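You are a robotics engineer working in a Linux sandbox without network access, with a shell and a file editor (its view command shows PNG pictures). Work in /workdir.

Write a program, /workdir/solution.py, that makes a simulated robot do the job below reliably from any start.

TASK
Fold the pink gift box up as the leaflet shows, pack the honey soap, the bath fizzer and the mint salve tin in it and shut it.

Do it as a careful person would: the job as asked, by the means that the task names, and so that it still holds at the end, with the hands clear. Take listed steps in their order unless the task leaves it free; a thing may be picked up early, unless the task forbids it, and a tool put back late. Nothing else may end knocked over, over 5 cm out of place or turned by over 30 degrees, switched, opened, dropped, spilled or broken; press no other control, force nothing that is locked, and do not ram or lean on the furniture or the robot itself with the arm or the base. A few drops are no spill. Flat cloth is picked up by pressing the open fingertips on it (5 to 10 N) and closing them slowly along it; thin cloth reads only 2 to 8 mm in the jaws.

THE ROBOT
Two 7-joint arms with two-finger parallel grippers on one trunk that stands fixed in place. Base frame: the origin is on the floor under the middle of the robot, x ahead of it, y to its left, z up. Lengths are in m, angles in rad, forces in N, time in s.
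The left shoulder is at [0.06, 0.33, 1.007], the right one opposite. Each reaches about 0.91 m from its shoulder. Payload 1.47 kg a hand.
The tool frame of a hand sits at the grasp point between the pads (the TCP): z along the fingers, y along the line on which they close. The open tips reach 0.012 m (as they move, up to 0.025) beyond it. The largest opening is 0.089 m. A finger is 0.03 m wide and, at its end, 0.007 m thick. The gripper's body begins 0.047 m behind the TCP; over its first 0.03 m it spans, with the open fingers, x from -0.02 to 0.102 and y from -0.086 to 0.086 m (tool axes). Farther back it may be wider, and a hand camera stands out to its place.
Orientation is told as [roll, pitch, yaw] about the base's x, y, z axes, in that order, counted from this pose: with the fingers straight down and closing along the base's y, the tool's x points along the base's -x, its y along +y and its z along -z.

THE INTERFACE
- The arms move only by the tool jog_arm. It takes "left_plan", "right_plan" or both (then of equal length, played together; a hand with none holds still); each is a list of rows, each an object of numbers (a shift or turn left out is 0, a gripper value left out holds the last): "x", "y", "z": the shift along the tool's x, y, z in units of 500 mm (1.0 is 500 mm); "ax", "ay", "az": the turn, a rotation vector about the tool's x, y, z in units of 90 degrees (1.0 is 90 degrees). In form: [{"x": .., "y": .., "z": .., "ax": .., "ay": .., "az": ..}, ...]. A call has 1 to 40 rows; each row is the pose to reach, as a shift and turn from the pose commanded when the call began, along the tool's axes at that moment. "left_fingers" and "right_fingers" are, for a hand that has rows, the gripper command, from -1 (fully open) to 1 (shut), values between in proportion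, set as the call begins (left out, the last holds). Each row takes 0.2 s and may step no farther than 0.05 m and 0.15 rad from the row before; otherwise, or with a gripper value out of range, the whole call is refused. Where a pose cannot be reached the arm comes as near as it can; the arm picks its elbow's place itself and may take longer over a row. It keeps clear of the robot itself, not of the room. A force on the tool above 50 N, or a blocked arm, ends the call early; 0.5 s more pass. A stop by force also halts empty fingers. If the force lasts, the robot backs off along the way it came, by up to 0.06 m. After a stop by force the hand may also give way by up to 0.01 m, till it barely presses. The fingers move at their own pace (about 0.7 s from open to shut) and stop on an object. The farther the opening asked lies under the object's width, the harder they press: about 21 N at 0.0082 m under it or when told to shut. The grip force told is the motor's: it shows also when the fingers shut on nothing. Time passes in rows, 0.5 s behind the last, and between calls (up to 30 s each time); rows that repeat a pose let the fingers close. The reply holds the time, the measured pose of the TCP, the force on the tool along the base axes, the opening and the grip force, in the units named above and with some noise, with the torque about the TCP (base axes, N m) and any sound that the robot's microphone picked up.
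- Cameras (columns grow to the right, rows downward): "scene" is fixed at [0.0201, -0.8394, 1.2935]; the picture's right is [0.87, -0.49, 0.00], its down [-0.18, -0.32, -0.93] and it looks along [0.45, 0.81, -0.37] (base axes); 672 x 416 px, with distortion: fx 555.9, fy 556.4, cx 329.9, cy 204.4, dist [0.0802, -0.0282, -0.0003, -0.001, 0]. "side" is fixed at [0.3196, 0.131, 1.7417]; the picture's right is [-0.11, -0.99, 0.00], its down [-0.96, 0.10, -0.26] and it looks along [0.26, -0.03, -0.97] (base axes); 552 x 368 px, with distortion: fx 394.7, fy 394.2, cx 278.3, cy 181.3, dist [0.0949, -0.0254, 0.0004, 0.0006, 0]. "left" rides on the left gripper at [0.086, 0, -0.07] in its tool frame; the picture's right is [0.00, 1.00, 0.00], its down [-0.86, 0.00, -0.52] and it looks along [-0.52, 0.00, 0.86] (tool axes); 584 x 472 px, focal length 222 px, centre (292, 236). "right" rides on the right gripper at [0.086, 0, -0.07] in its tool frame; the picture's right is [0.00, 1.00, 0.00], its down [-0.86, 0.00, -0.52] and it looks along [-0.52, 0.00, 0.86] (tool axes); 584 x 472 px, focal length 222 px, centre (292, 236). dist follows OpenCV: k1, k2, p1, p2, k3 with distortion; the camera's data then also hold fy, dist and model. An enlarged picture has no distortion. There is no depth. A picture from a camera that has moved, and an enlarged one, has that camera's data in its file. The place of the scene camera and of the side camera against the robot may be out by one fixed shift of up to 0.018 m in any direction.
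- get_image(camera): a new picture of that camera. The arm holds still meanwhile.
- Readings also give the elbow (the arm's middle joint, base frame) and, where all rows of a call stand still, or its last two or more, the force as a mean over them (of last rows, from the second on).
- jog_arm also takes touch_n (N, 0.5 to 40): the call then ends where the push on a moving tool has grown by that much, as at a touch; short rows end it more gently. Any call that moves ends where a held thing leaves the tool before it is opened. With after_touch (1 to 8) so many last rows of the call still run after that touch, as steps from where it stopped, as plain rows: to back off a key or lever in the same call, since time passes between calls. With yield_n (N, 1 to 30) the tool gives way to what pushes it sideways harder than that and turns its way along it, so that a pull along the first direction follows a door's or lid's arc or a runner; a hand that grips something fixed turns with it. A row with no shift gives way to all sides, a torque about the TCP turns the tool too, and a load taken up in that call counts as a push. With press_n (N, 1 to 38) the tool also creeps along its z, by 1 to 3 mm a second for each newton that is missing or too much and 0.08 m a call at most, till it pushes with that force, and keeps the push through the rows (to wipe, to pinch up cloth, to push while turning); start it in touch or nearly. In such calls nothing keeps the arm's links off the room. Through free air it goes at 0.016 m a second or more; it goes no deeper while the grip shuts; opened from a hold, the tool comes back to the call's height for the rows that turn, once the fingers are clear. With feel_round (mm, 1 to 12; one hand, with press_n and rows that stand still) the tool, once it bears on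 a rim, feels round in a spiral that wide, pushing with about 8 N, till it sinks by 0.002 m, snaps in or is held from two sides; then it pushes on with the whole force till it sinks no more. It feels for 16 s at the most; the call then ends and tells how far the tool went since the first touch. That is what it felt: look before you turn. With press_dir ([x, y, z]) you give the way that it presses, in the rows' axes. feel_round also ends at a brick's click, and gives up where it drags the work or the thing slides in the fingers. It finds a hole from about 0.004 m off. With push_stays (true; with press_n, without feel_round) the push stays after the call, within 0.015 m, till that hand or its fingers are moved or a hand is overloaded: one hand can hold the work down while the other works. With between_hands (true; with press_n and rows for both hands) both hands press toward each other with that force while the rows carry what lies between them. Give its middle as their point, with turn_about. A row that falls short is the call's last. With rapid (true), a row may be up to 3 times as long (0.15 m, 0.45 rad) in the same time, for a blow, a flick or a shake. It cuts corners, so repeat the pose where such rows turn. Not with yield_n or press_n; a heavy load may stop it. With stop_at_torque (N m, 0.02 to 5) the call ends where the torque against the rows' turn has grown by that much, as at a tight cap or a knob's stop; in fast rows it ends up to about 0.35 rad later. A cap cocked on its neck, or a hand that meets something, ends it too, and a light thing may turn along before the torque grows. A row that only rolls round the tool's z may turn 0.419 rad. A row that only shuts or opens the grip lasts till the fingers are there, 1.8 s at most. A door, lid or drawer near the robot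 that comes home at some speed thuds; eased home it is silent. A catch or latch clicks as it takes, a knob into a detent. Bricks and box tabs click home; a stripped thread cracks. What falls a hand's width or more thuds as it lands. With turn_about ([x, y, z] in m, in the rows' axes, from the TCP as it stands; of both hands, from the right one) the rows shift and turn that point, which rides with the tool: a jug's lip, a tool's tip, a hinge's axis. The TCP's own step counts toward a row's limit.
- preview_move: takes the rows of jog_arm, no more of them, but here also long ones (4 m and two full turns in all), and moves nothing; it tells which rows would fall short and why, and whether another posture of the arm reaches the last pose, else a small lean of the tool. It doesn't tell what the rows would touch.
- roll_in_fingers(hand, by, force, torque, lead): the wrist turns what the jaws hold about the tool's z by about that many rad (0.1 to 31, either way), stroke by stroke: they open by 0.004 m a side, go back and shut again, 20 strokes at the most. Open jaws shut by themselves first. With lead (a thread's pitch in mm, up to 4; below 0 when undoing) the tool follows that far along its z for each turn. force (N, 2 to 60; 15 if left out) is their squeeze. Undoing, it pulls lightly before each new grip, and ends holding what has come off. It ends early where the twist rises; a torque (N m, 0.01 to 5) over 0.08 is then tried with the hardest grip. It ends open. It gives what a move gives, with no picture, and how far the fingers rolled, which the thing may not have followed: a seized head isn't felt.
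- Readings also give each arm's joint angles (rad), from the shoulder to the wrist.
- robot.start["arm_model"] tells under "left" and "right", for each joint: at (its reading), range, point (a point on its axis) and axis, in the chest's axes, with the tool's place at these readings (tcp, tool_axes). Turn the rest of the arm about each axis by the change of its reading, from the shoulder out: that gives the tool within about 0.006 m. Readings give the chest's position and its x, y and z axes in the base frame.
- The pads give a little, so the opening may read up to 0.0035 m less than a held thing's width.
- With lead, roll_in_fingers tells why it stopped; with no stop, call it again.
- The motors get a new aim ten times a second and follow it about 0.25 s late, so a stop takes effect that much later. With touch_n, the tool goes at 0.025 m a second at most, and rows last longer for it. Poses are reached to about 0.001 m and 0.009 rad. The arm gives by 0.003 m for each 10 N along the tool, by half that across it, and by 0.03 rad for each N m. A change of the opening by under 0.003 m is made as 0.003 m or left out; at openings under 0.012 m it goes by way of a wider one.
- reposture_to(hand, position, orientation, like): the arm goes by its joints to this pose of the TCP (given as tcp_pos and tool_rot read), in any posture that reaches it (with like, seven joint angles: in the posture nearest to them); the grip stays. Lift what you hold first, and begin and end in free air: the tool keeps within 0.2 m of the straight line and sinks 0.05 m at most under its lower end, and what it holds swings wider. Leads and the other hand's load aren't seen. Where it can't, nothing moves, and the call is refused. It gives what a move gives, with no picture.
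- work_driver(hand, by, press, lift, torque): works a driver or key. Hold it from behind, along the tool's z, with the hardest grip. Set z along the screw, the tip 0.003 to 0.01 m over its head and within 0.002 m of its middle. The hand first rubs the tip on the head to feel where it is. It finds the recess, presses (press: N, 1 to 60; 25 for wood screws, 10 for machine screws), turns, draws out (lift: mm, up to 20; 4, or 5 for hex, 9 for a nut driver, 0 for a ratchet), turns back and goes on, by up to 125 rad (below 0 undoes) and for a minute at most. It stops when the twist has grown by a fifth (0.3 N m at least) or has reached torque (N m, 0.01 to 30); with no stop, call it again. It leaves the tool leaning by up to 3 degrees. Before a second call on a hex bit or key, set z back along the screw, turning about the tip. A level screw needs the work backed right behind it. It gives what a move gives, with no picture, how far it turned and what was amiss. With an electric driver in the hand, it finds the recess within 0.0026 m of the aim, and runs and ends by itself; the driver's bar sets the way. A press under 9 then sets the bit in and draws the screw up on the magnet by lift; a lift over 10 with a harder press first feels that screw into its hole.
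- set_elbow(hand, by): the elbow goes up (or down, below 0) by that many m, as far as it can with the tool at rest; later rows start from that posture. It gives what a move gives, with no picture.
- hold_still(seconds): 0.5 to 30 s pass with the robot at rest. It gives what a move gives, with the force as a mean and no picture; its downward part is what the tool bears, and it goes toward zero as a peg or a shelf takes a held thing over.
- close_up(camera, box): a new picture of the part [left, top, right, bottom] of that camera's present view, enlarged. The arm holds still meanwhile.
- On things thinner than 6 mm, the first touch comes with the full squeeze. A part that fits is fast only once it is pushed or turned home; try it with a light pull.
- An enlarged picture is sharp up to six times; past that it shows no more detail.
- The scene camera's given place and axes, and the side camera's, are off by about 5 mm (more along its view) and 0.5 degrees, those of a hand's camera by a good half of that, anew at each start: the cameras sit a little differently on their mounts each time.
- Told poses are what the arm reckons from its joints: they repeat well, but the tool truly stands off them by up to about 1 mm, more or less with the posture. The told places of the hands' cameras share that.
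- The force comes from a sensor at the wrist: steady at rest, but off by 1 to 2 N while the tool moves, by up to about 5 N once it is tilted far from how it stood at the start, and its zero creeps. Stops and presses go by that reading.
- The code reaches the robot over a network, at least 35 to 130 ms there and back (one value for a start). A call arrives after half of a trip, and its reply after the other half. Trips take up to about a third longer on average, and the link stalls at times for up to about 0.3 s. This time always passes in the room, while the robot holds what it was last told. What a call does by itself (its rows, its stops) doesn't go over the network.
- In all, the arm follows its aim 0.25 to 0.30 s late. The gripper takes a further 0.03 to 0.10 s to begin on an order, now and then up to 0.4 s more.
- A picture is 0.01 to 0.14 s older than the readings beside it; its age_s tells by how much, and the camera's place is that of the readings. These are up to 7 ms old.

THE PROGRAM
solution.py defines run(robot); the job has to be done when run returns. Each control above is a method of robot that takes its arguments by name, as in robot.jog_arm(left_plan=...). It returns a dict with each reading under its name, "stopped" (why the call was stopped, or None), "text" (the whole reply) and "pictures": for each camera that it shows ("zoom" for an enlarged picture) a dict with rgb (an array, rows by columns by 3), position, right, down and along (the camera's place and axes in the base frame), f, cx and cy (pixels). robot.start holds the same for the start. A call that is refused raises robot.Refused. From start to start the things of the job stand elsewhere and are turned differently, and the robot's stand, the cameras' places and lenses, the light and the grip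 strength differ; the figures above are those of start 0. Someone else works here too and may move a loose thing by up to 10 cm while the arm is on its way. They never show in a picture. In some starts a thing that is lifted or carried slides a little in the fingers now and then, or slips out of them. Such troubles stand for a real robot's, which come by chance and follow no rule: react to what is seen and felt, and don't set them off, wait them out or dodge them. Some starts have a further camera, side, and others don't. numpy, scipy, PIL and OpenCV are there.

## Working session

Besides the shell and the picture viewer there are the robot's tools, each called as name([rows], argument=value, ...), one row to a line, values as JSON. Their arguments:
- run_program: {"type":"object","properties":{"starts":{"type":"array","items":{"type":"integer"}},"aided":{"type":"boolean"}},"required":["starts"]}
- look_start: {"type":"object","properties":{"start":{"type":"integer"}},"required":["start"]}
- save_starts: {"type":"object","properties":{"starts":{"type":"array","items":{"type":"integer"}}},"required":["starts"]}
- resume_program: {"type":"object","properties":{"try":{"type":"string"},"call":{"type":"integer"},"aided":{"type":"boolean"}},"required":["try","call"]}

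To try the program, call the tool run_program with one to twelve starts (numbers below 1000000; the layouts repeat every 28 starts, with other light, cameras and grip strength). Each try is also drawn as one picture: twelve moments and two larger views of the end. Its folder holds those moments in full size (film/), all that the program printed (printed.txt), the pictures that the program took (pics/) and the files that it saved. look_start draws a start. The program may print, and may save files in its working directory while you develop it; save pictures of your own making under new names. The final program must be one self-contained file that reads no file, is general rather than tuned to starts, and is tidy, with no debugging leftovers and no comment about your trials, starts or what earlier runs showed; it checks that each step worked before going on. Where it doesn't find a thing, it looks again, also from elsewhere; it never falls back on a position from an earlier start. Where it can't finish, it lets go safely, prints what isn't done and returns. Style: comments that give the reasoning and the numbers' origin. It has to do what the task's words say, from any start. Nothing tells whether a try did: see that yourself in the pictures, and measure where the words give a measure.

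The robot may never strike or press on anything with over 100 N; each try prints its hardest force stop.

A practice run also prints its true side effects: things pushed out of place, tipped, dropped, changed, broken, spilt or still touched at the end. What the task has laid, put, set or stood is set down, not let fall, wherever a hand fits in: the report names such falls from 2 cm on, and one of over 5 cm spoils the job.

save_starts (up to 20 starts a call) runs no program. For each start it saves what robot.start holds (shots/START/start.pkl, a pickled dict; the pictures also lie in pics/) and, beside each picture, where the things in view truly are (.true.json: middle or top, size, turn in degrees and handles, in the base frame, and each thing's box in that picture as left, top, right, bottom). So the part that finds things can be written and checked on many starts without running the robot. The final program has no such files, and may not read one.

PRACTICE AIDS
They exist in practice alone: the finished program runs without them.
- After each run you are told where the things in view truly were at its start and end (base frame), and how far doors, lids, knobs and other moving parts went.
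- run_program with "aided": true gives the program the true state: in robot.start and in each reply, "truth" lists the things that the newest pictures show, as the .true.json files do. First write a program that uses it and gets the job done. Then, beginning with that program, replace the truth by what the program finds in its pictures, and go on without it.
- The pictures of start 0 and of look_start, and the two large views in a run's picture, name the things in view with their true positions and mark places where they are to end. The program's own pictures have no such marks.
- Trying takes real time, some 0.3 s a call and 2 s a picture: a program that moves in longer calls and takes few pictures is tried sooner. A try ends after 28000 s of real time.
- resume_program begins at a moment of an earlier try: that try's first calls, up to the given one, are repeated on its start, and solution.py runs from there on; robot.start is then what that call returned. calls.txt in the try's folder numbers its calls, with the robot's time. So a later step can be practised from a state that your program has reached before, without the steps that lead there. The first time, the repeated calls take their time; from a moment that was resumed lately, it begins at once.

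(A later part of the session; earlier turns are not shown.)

```bash
cd /workdir; ls; ls dev dev/src runs; head -80 runs/013_*/printed.txt
```

```text
__pycache__
dev
pics
runs
shots
solution.py
start0
dev:
blank.png
e1.py
e2.py
e3.py
e4.py
exp.py
geo.py
grip.png
kin.py
leaf.png
lib0.py
mk.sh
mont.py
scenes0.png
scenes1.png
sides.png
src
survey.py
t.png
vis.py

dev/src:
a_geom.py
b_motion.py
dev_start0.py
dev_util.py

runs:
003_start6
004_start27
005_start27
006_start27
007_start27
008_start27
009_start27
010_start27
011_start27
012_start24
013_start24
drag l [ 0.7 60.   3.3] F [0.3 0.1 2.9] w88.9  box=[675, 100, 741],20,0 
dragged l [ 1.5 59.5  2.8] F [ 1.6 -0.4  4.9] w89.2  box=[614, 140, 741],11,0 
up l [-0.  60.1 20.7] F [-0.1  0.2  0. ] w88.9  box=[613, 140, 742],11,0 
drag l [-0.5 59.7  3.4] F [-1.5  0.9  4. ] w88.9  box=[613, 140, 741],11,0 
dragged l [ 2.  60.   2.8] F [ 1.6 -1.1  4.3] w89.2  box=[597, 155, 741],8,0 
up l [-0.3 60.1 20.2] F [ 0.  -0.1  0.2] w88.9  box=[597, 155, 742],8,0 
drag l [ 1.1 59.8  3.1] F [-1.2  0.7  4.2] w88.9  box=[597, 155, 741],8,0 
dragged l [ 0.9 59.9  3.1] F [ 1.1 -0.7  4.1] w89.2  box=[588, 162, 741],7,0 
up l [-1.1 60.5 20.2] F [0.  0.4 0.2] w88.9  box=[588, 162, 742],7,0 
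hold r [  3.  -52.2  30.6] F [-7.5 -4.4 24.4] w37.4  box=[590, 163, 741],7,0 
down l [141.5  19.9   0.9] F [-0.2  0.2  0.1] w40.3  box=[590, 163, 741],7,0 stopped in row 4 (left hand): the force on the too
in l [133.1  20.9   2.9] F [ 8.5 -0.3 -0.1] w42.0 RS=2.8 box=[589, 164, 741],7,0 
60 l [112.1  21.9  40.7] F [6.9 1.4 2.8] w41.6 RS=54.4 box=[589, 164, 741],7,0 
back l [140.   20.4  11.4] F [-0.1  0.2 -0.2] w40.3 RS=23.8 box=[589, 164, 741],7,0 
90 l [90.5 20.1 38.1] F [3.5 0.6 1.8] w41.3 RS=83.7 box=[589, 164, 741],7,0 
140 l [61.9 19.7 29.3] F [1.4 0.6 4.3] w40.9 RS=130.5 box=[589, 164, 741],7,0 
free l [119.7  19.9  33.7] F [-0.1  0.1  0.3] w40.3 RS=66.4 box=[589, 164, 741],7,0 
140 l [61.6 20.3 28.3] F [2.5 0.6 2.6] w40.9 RS=131.9 box=[589, 164, 741],7,0 
waited l [61.2 20.3 27.4] F [2.1 1.1 2.6] w40.9 RS=134.0 box=[589, 165, 741],7,0 
free l [119.1  19.7  31.2] F [-0.2  0.2  0. ] w40.3 RS=79.7 box=[589, 165, 741],7,0 
155 l [59.6 19.6 24.9] F [5.4 0.8 8.3] w41.6 RS=138.1 RFE=-5.8 RBE=-5.8 box=[589, 165, 741],7,0 
free l [118.1  20.1  31.3] F [-0.6  0.3 -0.1] w40.3 RS=80.8 RFE=-0.9 RBE=-0.9 box=[589, 165, 741],7,0 
165 l [58.9 20.2 23.2] F [ 5.1  1.5 13.8] w41.6 RS=141.3 RFE=-12.1 RBE=-12.1 box=[589, 165, 741],7,0 
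gap 9
free l [118.9  20.2  31.3] F [ 0.   0.3 -0.1] w40.3 RS=82.5 RFE=-5.1 RBE=-5.1 box=[589, 165, 741],7,0 
172 l [59.9 19.8 21. ] F [ 6.6  1.4 14.9] w42.3 RS=143.7 RFE=-18.5 RBE=-18.5 box=[589, 165, 741],7,0 
free l [119.   19.8  31.6] F [0.  0.2 0. ] w40.3 RS=84.0 RFE=-8.4 RBE=-8.4 box=[590, 165, 741],7,0 
178 l [61.  20.1 19. ] F [ 8.3  1.4 16.1] w42.7 RS=145.8 RFE=-24.1 RBE=-24.0 box=[590, 165, 741],7,0 
free l [118.3  19.8  31.6] F [ 0.1 -0.   0.1] w40.3 RS=85.4 RFE=-11.2 RBE=-11.2 box=[590, 165, 741],7,0 
down l [-142.5   19.4    5.1] F [0.3 0.2 0.4] w40.3 RS=85.4 RFE=-11.2 RBE=-11.2 box=[590, 165, 741],7,0 
in l [-131.5   20.1   -0.4] F [-7.8  1.6  7.1] w40.9 RS=85.3 RFE=-11.2 RBE=-11.2 box=[593, 165, 741],7,0 
60 l [-130.3   20.3    8.9] F [0.2 0.1 0.1] w39.2 RS=85.3 RFE=-11.2 RBE=-11.2 box=[594, 165, 741],7,0 stopped in row 4 (left hand): the held thing left 
back l [-140.2   20.3   11.7] F [0.1 0.3 0.2] w39.2 RS=85.3 RFE=-11.2 RBE=-11.2 box=[594, 165, 741],7,0 
90 l [-88.1  20.5  35.3] F [ 0.1 -0.   0.5] w39.2 RS=85.3 RFE=-11.2 RBE=-11.2 box=[594, 165, 741],7,0 
140 l [-60.2  20.5  25.4] F [ 0.1 -0.  -0.1] w39.2 RS=85.3 RFE=-11.2 RBE=-11.2 box=[594, 165, 741],7,0 
free l [-119.9   20.5   33.9] F [0.1 0.3 0.4] w39.2 RS=85.3 RFE=-11.2 RBE=-11.2 box=[594, 165, 741],7,0 
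140 l [-59.4  20.3  25. ] F [0.1 0.2 0.2] w39.2 RS=85.3 RFE=-11.2 RBE=-11.2 box=[594, 165, 741],7,0 
waited l [-59.8  20.3  25.3] F [0.  0.2 0.2] w39.2 RS=85.3 RFE=-11.1 RBE=-11.2 box=[594, 166, 741],7,0 
free l [-120.5   19.9   33.6] F [0.3 0.2 0.1] w39.2 RS=85.3 RFE=-11.1 RBE=-11.2 box=[594, 166, 741],7,0 
155 l [-54.1  19.5  18.4] F [0.2 0.1 0.2] w39.2 RS=85.3 RFE=-11.1 RBE=-11.2 box=[594, 166, 741],7,0 
free l [-120.4   19.2   33.5] F [ 0.1 -0.   0.3] w39.2 RS=85.3 RFE=-11.1 RBE=-11.2 box=[594, 166, 741],7,0 
165 l [-52.   20.2  12. ] F [ 0.1 -0.   0.4] w39.2 RS=85.3 RFE=-11.1 RBE=-11.2 box=[594, 166, 741],7,0 
gap 10
free l [-120.1   19.9   33.6] F [0.1 0.4 0.2] w39.2 RS=85.3 RFE=-11.1 RBE=-11.2 box=[594, 166, 741],7,0 
172 l [-50.7  20.1   7.8] F [0.1 0.1 0.3] w39.2 RS=85.3 RFE=-11.1 RBE=-11.2 box=[594, 166, 741],7,0 
free l [-120.7   20.1   33.8] F [-0.1  0.4  0.3] w39.2 RS=85.3 RFE=-11.1 RBE=-11.2 box=[594, 166, 741],7,0 
178 l [-50.2  19.9   4.6] F [0.2 0.3 0.2] w39.2 RS=85.3 RFE=-11.1 RBE=-11.2 box=[594, 166, 741],7,0 
free l [-120.5   19.6   33.5] F [0.2 0.1 0.2] w39.2 RS=85.3 RFE=-11.1 RBE=-11.1 box=[594, 166, 741],7,0 
hold r [  3.  -53.2  30.7] F [-3.1 -1.4 23.7] w37.1 RS=85.3 RFE=-11.1 RBE=-11.1 box=[594, 166, 741],7,0 
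```

```bash
cd /workdir; cat dev/src/a_geom.py dev/src/b_motion.py dev/src/dev_util.py dev/mk.sh
```

```text
import time
import numpy as np
import cv2
from scipy.spatial.transform import Rotation

HANDS = ('left', 'right')
X, Y, Z = np.eye(3)
TOOL_AT_ZERO = np.diag([-1.0, 1.0, -1.0])


def vec(*v):
    return np.array(v, float)


def unit(v):
    return np.asarray(v, float) / np.linalg.norm(v)


def sind(a):
    return np.sin(np.radians(a))


def cosd(a):
    return np.cos(np.radians(a))


def turn(axis, degrees):
    return cv2.Rodrigues(unit(axis) * np.radians(degrees))[0]


def tool(z, x):
    z = unit(z)
    x = unit(np.asarray(x, float) - z * np.dot(x, z))
    return np.column_stack([x, np.cross(z, x), z])


def tip_reach(width):
    return np.sqrt(55.0 ** 2 - (width / 2 - 9.0) ** 2) - 30.1


def placed(point, rot, on_tool):
    return np.asarray(point, float) - rot @ np.asarray(on_tool, float), rot


class Frame:
    def __init__(self, origin, yaw):
        self.origin, self.yaw = np.array(origin, float), float(yaw)
        self.rot = turn(Z, yaw)

    def point(self, p):
        return np.asarray(p, float) @ self.rot.T + self.origin

    def local(self, p):
        return (np.asarray(p, float) - self.origin) @ self.rot

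    def pose(self, point, rot, on_tool=(0, 0, 0)):
        return placed(self.point(point), self.rot @ rot, on_tool)


class Chain:
    REST = vec(0.3, 0.1, 0.0, 1.7, 0.0, 1.4, 0.0)
    WEIGHT = vec(0.3, 1.0, 3.0, 0.3, 1.0, 0.3, 0.1)

    def __init__(self, model, chest, axes):
        axes, chest = np.array(axes, float).T, 1000 * np.array(chest)
        self.at = np.array(model['at'])
        self.low, self.high = np.array(model['range']).T
        self.points = 1000 * np.array(model['point']) @ axes.T + chest
        self.axes = np.array([unit(axes @ a) for a in model['axis']])
        self.tcp = 1000 * axes @ model['tcp'] + chest
        self.rot = Rotation.from_matrix(axes @ np.array(model['tool_axes']).T).as_matrix()

    def forward(self, q):
        rot, shift, points, axes = np.eye(3), np.zeros(3), [], []
        for point, axis, angle in zip(self.points, self.axes, q - self.at):
            points.append(rot @ point + shift)
            axes.append(rot @ axis)
            rot = rot @ cv2.Rodrigues(axis * angle)[0]
            shift = points[-1] - rot @ point
        return rot @ self.tcp + shift, rot @ self.rot, np.array(points), np.array(axes)

    def solve(self, pose, q, relax=40):
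        q = np.array(q, float)
        for i in range(relax + 20):
            p, rot, points, axes = self.forward(q)
            miss = np.r_[pose[0] - p, 300 * cv2.Rodrigues(pose[1] @ rot.T)[0].ravel()]
            if i >= relax and np.linalg.norm(miss) < 0.1:
                break
            jac = np.vstack([np.cross(axes, p - points).T, 300 * axes.T])
            inverse = jac.T @ np.linalg.inv(jac @ jac.T + 100 * np.eye(6))
            step = inverse @ miss
            if i < relax:
                pull = 0.2 * self.WEIGHT * (self.REST - q)
                step += pull - inverse @ (jac @ pull)
            step *= min(1.0, 0.4 / max(np.abs(step).max(), 1e-9))
            q = np.clip(q + step, self.low + 0.03, self.high - 0.03)
        return q, np.linalg.norm(miss)

    def posture(self, pose):
        tries = [self.solve(pose, np.r_[self.REST[:6], roll]) for roll in (-2.0, 0.0, 2.0)]
        return min(tries, key=lambda t: t[1] + self.WEIGHT @ (t[0] - self.REST) ** 2)


def hand_blocks(width):
    tip, half = tip_reach(width), width / 2
    blocks = [(-25, 25, -52, 52, -100, -47), (-38, 38, -52, 52, -250, -100),
              (-61, -25, -18, 18, -118, -79), (72, 109, -15, 15, -102, -63),
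              (38, 80, -7, 7, -132, -88)]
    for x, y0, y1, z0, z1 in ((15.5, half, half + 6.3, tip - 43, tip),
                              (8.3, half, half + 12.7, tip - 43, tip - 9),
                              (14, 0.75 * half, half + 22, -50, tip - 43),
                              (10, half, 51 + 0.4 * width, -55 - 0.35 * width, tip - 56)):
        blocks += [(-x, x, y0, y1, z0, z1), (-x, x, -y1, -y0, z0, z1)]
    return np.array(blocks, float).reshape(-1, 3, 2)


def hand_points(pose, width, spacing=8):
    points = []
    for block in hand_blocks(width):
        lines = [np.linspace(a, b, int((b - a) / spacing) + 2) for a, b in block]
        grid = np.stack(np.meshgrid(*lines), -1).reshape(-1, 3)
        points.append(grid[np.any((grid == block[:, 0]) | (grid == block[:, 1]), axis=1)])
    return np.vstack(points) @ pose[1].T + pose[0]


def gap_to_hand(points, pose, width):
    local = ((points - pose[0]) @ pose[1])[:, None]
    blocks = hand_blocks(width)
    outside = np.maximum(np.maximum(blocks[:, :, 0] - local, local - blocks[:, :, 1]), 0)
    return np.sqrt((outside ** 2).sum(-1).min())


class Trouble(Exception):
    pass


class Hand:
    def __init__(self, rig, name):
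        self.rig, self.name = rig, name
        self.aim = self.pose
        self.opening = self.width

    def read(self, key):
        return np.array(self.rig.state[f'{self.name}_{key}'])

    @property
    def pose(self):
        return (1000 * self.read('tcp_pos'),
                Rotation.from_euler('xyz', self.read('tool_rot')).as_matrix() @ TOOL_AT_ZERO)

    @property
    def width(self):
        return 1000 * float(self.read('width'))

    @property
    def force(self):
        return self.read('contact_force')

    def where(self, on_tool):
        p, rot = self.pose
        return p + rot @ np.asarray(on_tool, float)

    def row(self, pose):
        p, rot = self.aim
        shift = rot.T @ (pose[0] - p) / 500
        twist = cv2.Rodrigues(rot.T @ pose[1])[0].ravel() / (np.pi / 2)
        return dict(zip(('x', 'y', 'z', 'ax', 'ay', 'az'), np.r_[shift, twist].tolist()))

    def follow(self, *poses, step=35.0, swing=7.0, opening=None, rest=0, **options):
        path, last = [], self.aim
        for p, rot in poses:
            twist = cv2.Rodrigues(last[1].T @ rot)[0].ravel()
            count = int(np.ceil(max(np.linalg.norm(p - last[0]) / step,
                                    np.degrees(np.linalg.norm(twist)) / swing, 1)))
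            path += [(last[0] + (p - last[0]) * t, last[1] @ cv2.Rodrigues(twist * t)[0])
                     for t in np.arange(1, count + 1) / count]
            last = p, rot
        path += [last] * rest
        if opening is not None:
            self.opening = opening
            options[f'{self.name}_fingers'] = float(np.clip(1 - opening / 44.45, -1, 1))
        for first in range(0, len(path), 40):
            part = path[first:first + 40]
            reply = self.rig.call('jog_arm', **{f'{self.name}_plan': [self.row(p) for p in part]}, **options)
            if reply['stopped'] or 'out of reach' in reply['text']:
                self.aim = self.pose
                if not reply['stopped']:
                    raise Trouble(f'the {self.name} hand cannot reach')
                return False
            self.aim = part[-1]
        return True

    def shift(self, by, **options):
        return self.follow((self.aim[0] + np.asarray(by, float), self.aim[1]), **options)

    def grip(self, opening):
        self.follow(opening=opening, rest=2)

    def touch(self, by, newtons=3.0):
        return not self.shift(by, step=2.5, touch_n=newtons)

    def press(self, newtons, rows=8):
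        self.follow(rest=rows, press_n=newtons, push_stays=True, press_dir=(self.aim[1].T @ -Z).tolist())
        self.aim = self.pose

    def let_up(self, by=15.0):
        self.aim = self.pose
        self.shift(by * Z)
        self.aim = self.pose

    def repose(self, pose):
        q, miss = self.rig.chains[self.name].posture(pose)
        angles = Rotation.from_matrix(pose[1] @ TOOL_AT_ZERO.T).as_euler('xyz')
        self.rig.call('reposture_to', hand=self.name, position=(pose[0] / 1000).tolist(),
                      orientation=angles.tolist(), like=q.tolist())
        self.aim = pose


class Rig:
    def __init__(self, robot):
        self.robot, self.state = robot, dict(robot.start)
        start = robot.start
        if 'arm_model' not in start:
            start = START0
        self.chains = {h: Chain(start['arm_model'][h], start['chest position'], start['chest axes']) for h in HANDS}
        self.left, self.right = (Hand(self, h) for h in HANDS)

    def call(self, control, **arguments):
        reply = getattr(self.robot, control)(**arguments)
        self.state.update(reply)
        return reply
np.set_printoptions(precision=1, suppress=True, linewidth=200)
SHORT={'right side':'RS','left side':'LS','right front ear':'RFE','left front ear':'LFE','right back ear':'RBE','left back ear':'LBE','front wall':'FW','wall top':'WT','inner wall':'IW','back wall':'BW','lid':'LID','lid flap':'FL','right lid wing':'RW','left lid wing':'LW'}
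def truth(rig):
    return {t['name'].replace('pink gift box ',''):t for t in rig.state.get('truth',[])}
def true_frame(rig):
    T=truth(rig); t=T['pink gift box']; c=1000*np.array(t['centre']); c[2]=740
    yaw=t['yaw']
    if 'left side' in T and 'right side' in T and 'back wall' in T and 'front wall' in T:
        a=np.array(T['right side']['pivot'])-T['left side']['pivot']; b=np.array(T['back wall']['pivot'])-T['front wall']['pivot']
        yaw=np.degrees(np.arctan2(a[1]-b[0],a[0]+b[1]))
    return Frame(c,yaw)
def angs(rig):
    T=truth(rig); s=' '.join(f"{SHORT[n]}={T[n]['now']}" for n in SHORT if n in T and abs(T[n]['now'])>0.5)
    if 'pink gift box' in T: t=T['pink gift box']; s+=f" box={[int(round(1000*x)) for x in t['centre']]},{t['yaw']:.0f},{t['tilt']}"
    return s
def rep(h,F,tag='',pt=(0,0,0)):
    st=h.rig.state
    extra=[l[:90] for l in st['text'].split('\n') if 'reach' in l or 'sound' in l or 'heard' in l or 'click' in l]
    print(tag,h.name[0],F.local(h.where(pt)),'F',F.rot.T@h.force,f'w{h.width:.1f}',angs(h.rig),(st['stopped'] or '')[:50],*extra)
def zoom(rig,P,cam='scene',size=150):
    if not hasattr(rig,'cams'): rig.cams={}
    c=rig.cams.get(cam) if cam in ('scene','side') else None
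    if c is None:
        c=rig.robot.start.get('pictures',{}).get(cam) if cam in ('scene','side') else None
        if c is None: c=rig.call('get_image',camera=cam)['pictures'][cam]
        rig.cams[cam]=c
    d=np.array(P)-1000*np.array(c['position']); z=d@c['along']; u=c['cx']+c['f']*(d@c['right'])/z; v=c['cy']+c['f']*(d@c['down'])/z; r=c['f']*size/z
    H,W=c['rgb'].shape[:2]
    return rig.call('close_up',camera=cam,box=[int(max(0,u-r)),int(max(0,v-r*.75)),int(min(W,u+r)),int(min(H,v+r*.75))])
def handgap(rig,a=None,wa=None):
    return round(float(gap_to_hand(hand_points(rig.left.pose,rig.left.width),rig.right.pose,rig.right.width)))
#!/bin/bash
cd /workdir; cat dev/src/[a-z]_*.py dev/src/dev_*.py $1 > solution.py; python3 -m py_compile solution.py
```

```bash
cd /workdir; cat dev/e4.py; cat dev/mont.py; cat dev/vis.py; cat shots/24/pics/000_side.true.json | head -150
```

```text
def holder_pose(F,y,lean,w=50):
    R=tool(vec(0,-np.sign(y)*sind(lean),-cosd(lean)),vec(0,np.sign(y),0))
    return F.pose((0,y,3+11.5*sind(lean)+4*(1-cosd(lean))+3),R,(0,0,tip_reach(w)))
def up(pose,h): return pose[0]+h*Z,pose[1]
def run(robot):
    rig=Rig(robot); L,R=rig.left,rig.right
    F=true_frame(rig); G=Frame((575,170,740),0)
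    R.repose((vec(450,-250,1000),tool(-Z,X)))
    rot=tool(-Z,X); pt=(0,0,tip_reach(89))
    L.repose(F.pose((0,60,150),rot,pt))
    for n in (4,4,4):
        F=true_frame(rig)
        L.follow(F.pose((0,60,5),rot,pt),opening=89); L.press(n); rep(L,F,'drag',pt)
        z=L.where(pt)[2]-740
        L.follow(G.pose((0,60,z),rot,pt),step=15,swing=4,press_n=n); rep(L,G,'dragged',pt)
        L.let_up(20); rep(L,G,'up',pt)
    L.shift(100*Z)
    F=true_frame(rig)
    Rl=lambda s:tool(vec(-s*sind(5),0,-cosd(5)),Y)
    L.repose(F.pose((0,120,150),Rl(1)))
    P=holder_pose(F,-40,33,36); R.repose(up(P,120)); R.follow(P,opening=36); R.press(25); rep(R,F,'hold')
    for s in (1,-1):
        F=true_frame(rig); rot=Rl(s); pt=(0,s*20*np.sign(rot[0,1]),tip_reach(40))
        Q=lambda x,z:F.pose((s*x,20,z),rot,pt)
        L.follow(Q(142,90),Q(142,6),opening=40)
        if s>0: L.touch(-9*Z); z0=F.local(L.where(pt))[2]-0.5
        else: z0=-0.5
        rep(L,F,'down',pt)
        L.follow(Q(128,z0),step=4); rep(L,F,'in',pt)
        L.follow(*[Q(86.5+41.5*cosd(a),z0+41.5*sind(a)) for a in range(6,61,6)]); rep(L,F,'60',pt)
        L.follow(*[Q(86.5+r*cosd(a),z0+r*sind(a)) for a,r in ((50,46),(40,50),(30,54))],Q(140,12)); rep(L,F,'back',pt)
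        top=lambda a:(86.5+49.2*cosd(a)+1.5*sind(a),1.5+49.2*sind(a)-1.5*cosd(a)-15)
        def spot(a):
            if a<=90: return top(a)
            return 86.5+36*cosd(a)+1.5*sind(a),1.5+36*sind(a)-1.5*cosd(a)
        L.follow(*[Q(*spot(a)) for a in range(30,91,10)],step=8); rep(L,F,'90',pt)
        for a,wait in ((140,0),(140,20),(155,0),(165,0),(172,0),(178,0)):
            L.follow(*[Q(*spot(b)) for b in np.linspace(100,a,8)],step=8); rep(L,F,str(a),pt)
            if wait: rig.call('hold_still',seconds=wait); rep(L,F,'waited',pt); L.aim=L.pose
            if a==165: zoom(rig,F.point((0,0,50)),size=200);  print('gap',handgap(rig))
            L.follow(*[Q(*spot(b)) for b in np.linspace(a,100,6)],Q(120,34),step=8); rep(L,F,'free',pt)
            if truth(rig)[('right' if s>0 else 'left')+' side']['now']>91: break
        L.shift(60*Z)
    zoom(rig,F.point((0,0,50)),size=200)
    rep(R,F,'hold')
import sys,glob,cv2,numpy as np
# usage: mont.py run [glob] [cols] [width] [from] [to]
run=sorted(glob.glob(f'/workdir/runs/{sys.argv[1]}*'))[-1] if sys.argv[1]!='last' else max(glob.glob('/workdir/runs/*'),key=lambda p:int(p.split('/')[-1].split('_')[0]))
pat=sys.argv[2] if len(sys.argv)>2 else 'pics/*zoom*'
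cols=int(sys.argv[3]) if len(sys.argv)>3 else 3; W=int(sys.argv[4]) if len(sys.argv)>4 else 500
f=sorted(x for x in glob.glob(f'{run}/{pat}') if x.endswith('.png'))
if len(sys.argv)>5: f=f[int(sys.argv[5]):int(sys.argv[6]) if len(sys.argv)>6 else None]
ims=[]
H=int(W*0.75)
for x in f:
    im=cv2.imread(x); s=min(W/im.shape[1],H/im.shape[0]); im=cv2.resize(im,None,fx=s,fy=s,interpolation=cv2.INTER_AREA)
    c=np.zeros((H,W,3),np.uint8); c[:im.shape[0],:im.shape[1]]=im[:H,:W]
    cv2.putText(c,x.split('/')[-1][:-4],(3,15),0,0.5,(255,0,0),1); ims.append(c)
while len(ims)%cols: ims.append(np.zeros_like(ims[0]))
cv2.imwrite('/workdir/dev/t.png',np.vstack([np.hstack(ims[i:i+cols]) for i in range(0,len(ims),cols)])); print(run,len(f))
import json, numpy as np, cv2
def load(path):
    c=json.load(open(path+'.json')); 
    for k in ('position','right','down','along'): c[k]=np.array(c[k])
    c['bgr']=cv2.imread(path+'.png'); return c
def project(c,P):
    d=np.asarray(P)-c['position']; z=d@c['along']; x=d@c['right']/z; y=d@c['down']/z
    if 'dist' in c and c['dist'] is not None:
        k1,k2,p1,p2,k3=c['dist']; r2=x*x+y*y; g=1+k1*r2+k2*r2*r2+k3*r2**3
        x,y=x*g+2*p1*x*y+p2*(r2+2*x*x), y*g+p1*(r2+2*y*y)+2*p2*x*y
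    return np.stack([c['cx']+c['f']*x,c['cy']+c.get('fy',c['f'])*y],-1)
def ortho(c,o,u,v,ur,vr,res):
    U,V=np.meshgrid(np.arange(ur[0],ur[1],res),np.arange(vr[0],vr[1],res))
    P=o+U[...,None]*u+V[...,None]*v
    q=project(c,P).astype(np.float32)
    return cv2.remap(c['bgr'],q[...,0]-0.5,q[...,1]-0.5,cv2.INTER_CUBIC)
{"time_s": 0.0, "things": [{"name": "pink gift box", "centre": [0.675, 0.1, 0.741], "size": [0.173, 0.163, 0.003], "yaw": 20.0, "tilt": 0, "foot_top_z": [0.74, 0.743], "box": [192, 164, 262, 229]}, {"name": "honey soap", "centre": [0.575, -0.22, 0.75], "size": [0.075, 0.046, 0.02], "yaw": 106.0, "tilt": 0, "foot_top_z": [0.74, 0.76], "box": [302, 113, 323, 140]}, {"name": "pink gift box inside", "top": [0.674, 0.102, 0.743], "size": [0.146, 0.126], "yaw": 20.0}, {"name": "bath fizzer", "centre": [0.752, -0.244, 0.75], "size": [0.05, 0.05, 0.02], "yaw": -11.0, "tilt": 0, "foot_top_z": [0.74, 0.76], "box": [261, 82, 277, 99]}, {"name": "mint salve tin", "centre": [0.539, -0.1, 0.749], "size": [0.047, 0.047, 0.019], "yaw": 161.0, "tilt": 0, "foot_top_z": [0.74, 0.759], "box": [294, 156, 310, 172]}, {"name": "pink gift box left back ear", "centre": [0.535, 0.162, 0.741], "handles": [[0.537, 0.185, 0.741]], "moves": "turns", "axis": [0.94, 0.34, 0.0], "pivot": [0.543, 0.136, 0.741], "now": 0.0, "shut_open": [90.0, 0.0], "box": [246, 228, 265, 250]}, {"name": "pink gift box left lid wing", "centre": [0.509, 0.264, 0.741], "handles": [[0.492, 0.27, 0.741]], "moves": "turns", "axis": [-0.34, 0.94, 0.0], "pivot": [0.528, 0.268, 0.741], "now": 0.0, "shut_open": [90.0, 0.0], "box": [231, 248, 253, 298]}, {"name": "pink gift box left side", "centre": [0.57, 0.063, 0.741], "moves": "turns", "axis": [-0.34, 0.94, 0.0], "pivot": [0.593, 0.071, 0.741], "now": 0.0, "shut_open":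 [90.0, 0.0], "box": [250, 177, 278, 232]}, {"name": "pink gift box back wall", "centre": [0.639, 0.2, 0.741], "moves": "turns", "axis": [0.94, 0.34, 0.0], "pivot": [0.647, 0.177, 0.741], "now": -0.0, "shut_open": [90.0, 0.0], "box": [187, 216, 249, 246]}, {"name": "pink gift box lid", "centre": [0.605, 0.295, 0.741], "moves": "turns", "axis": [0.94, 0.34, 0.0], "pivot": [0.631, 0.223, 0.741], "now": 0.0, "shut_open": [90.0, 0.0], "box": [172, 232, 244, 301]}, {"name": "pink gift box left front ear", "centre": [0.606, -0.038, 0.741], "handles": [[0.623, -0.056, 0.741]], "moves": "turns", "axis": [-0.94, -0.34, 0.0], "pivot": [0.596, -0.011, 0.741], "now": -0.0, "shut_open": [90.0, 0.0], "box": [263, 158, 280, 181]}, {"name": "pink gift box lid flap", "centre": [0.572, 0.386, 0.741], "handles": [[0.568, 0.398, 0.741]], "moves": "turns", "axis": [0.94, 0.34, 0.0], "pivot": [0.579, 0.367, 0.741], "now": 0.0, "shut_open": [90.0, 0.0], "box": [174, 287, 228, 315]}, {"name": "pink gift box front wall", "centre": [0.71, 0.0, 0.741], "moves": "turns", "axis": [-0.94, -0.34, 0.0], "pivot": [0.702, 0.023, 0.741], "now": -0.0, "shut_open": [90.0, 0.0], "box": [206, 148, 266, 176]}, {"name": "pink gift box right back ear", "centre": [0.744, 0.237, 0.741], "handles": [[0.733, 0.255, 0.741]], "moves": "turns", "axis": [0.94, 0.34, 0.0], "pivot": [0.754, 0.211, 0.741], "now": 0.0, "shut_open": [90.0, 0.0], "box": [173, 212, 191, 233]}, {"name": "pink gift box right lid wing", "centre": [0.699, 0.332, 0.741], "handles": [[0.708, 0.348, 0.741]], "moves": "turns", "axis": [0.34, -0.94, 0.0], "pivot": [0.682, 0.323, 0.741], "now": 0.0, "shut_open": [90.0, 0.0], "box": [161, 235, 188, 285]}, {"name": "pink gift box wall top", "centre": [0.72, -0.026, 0.741], "moves": "turns", "axis": [-0.94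, -0.34, 0.0], "pivot": [0.719, -0.023, 0.741], "now": -0.0, "shut_open": [90.0, 0.0], "box": [212, 146, 266, 160]}]}
```

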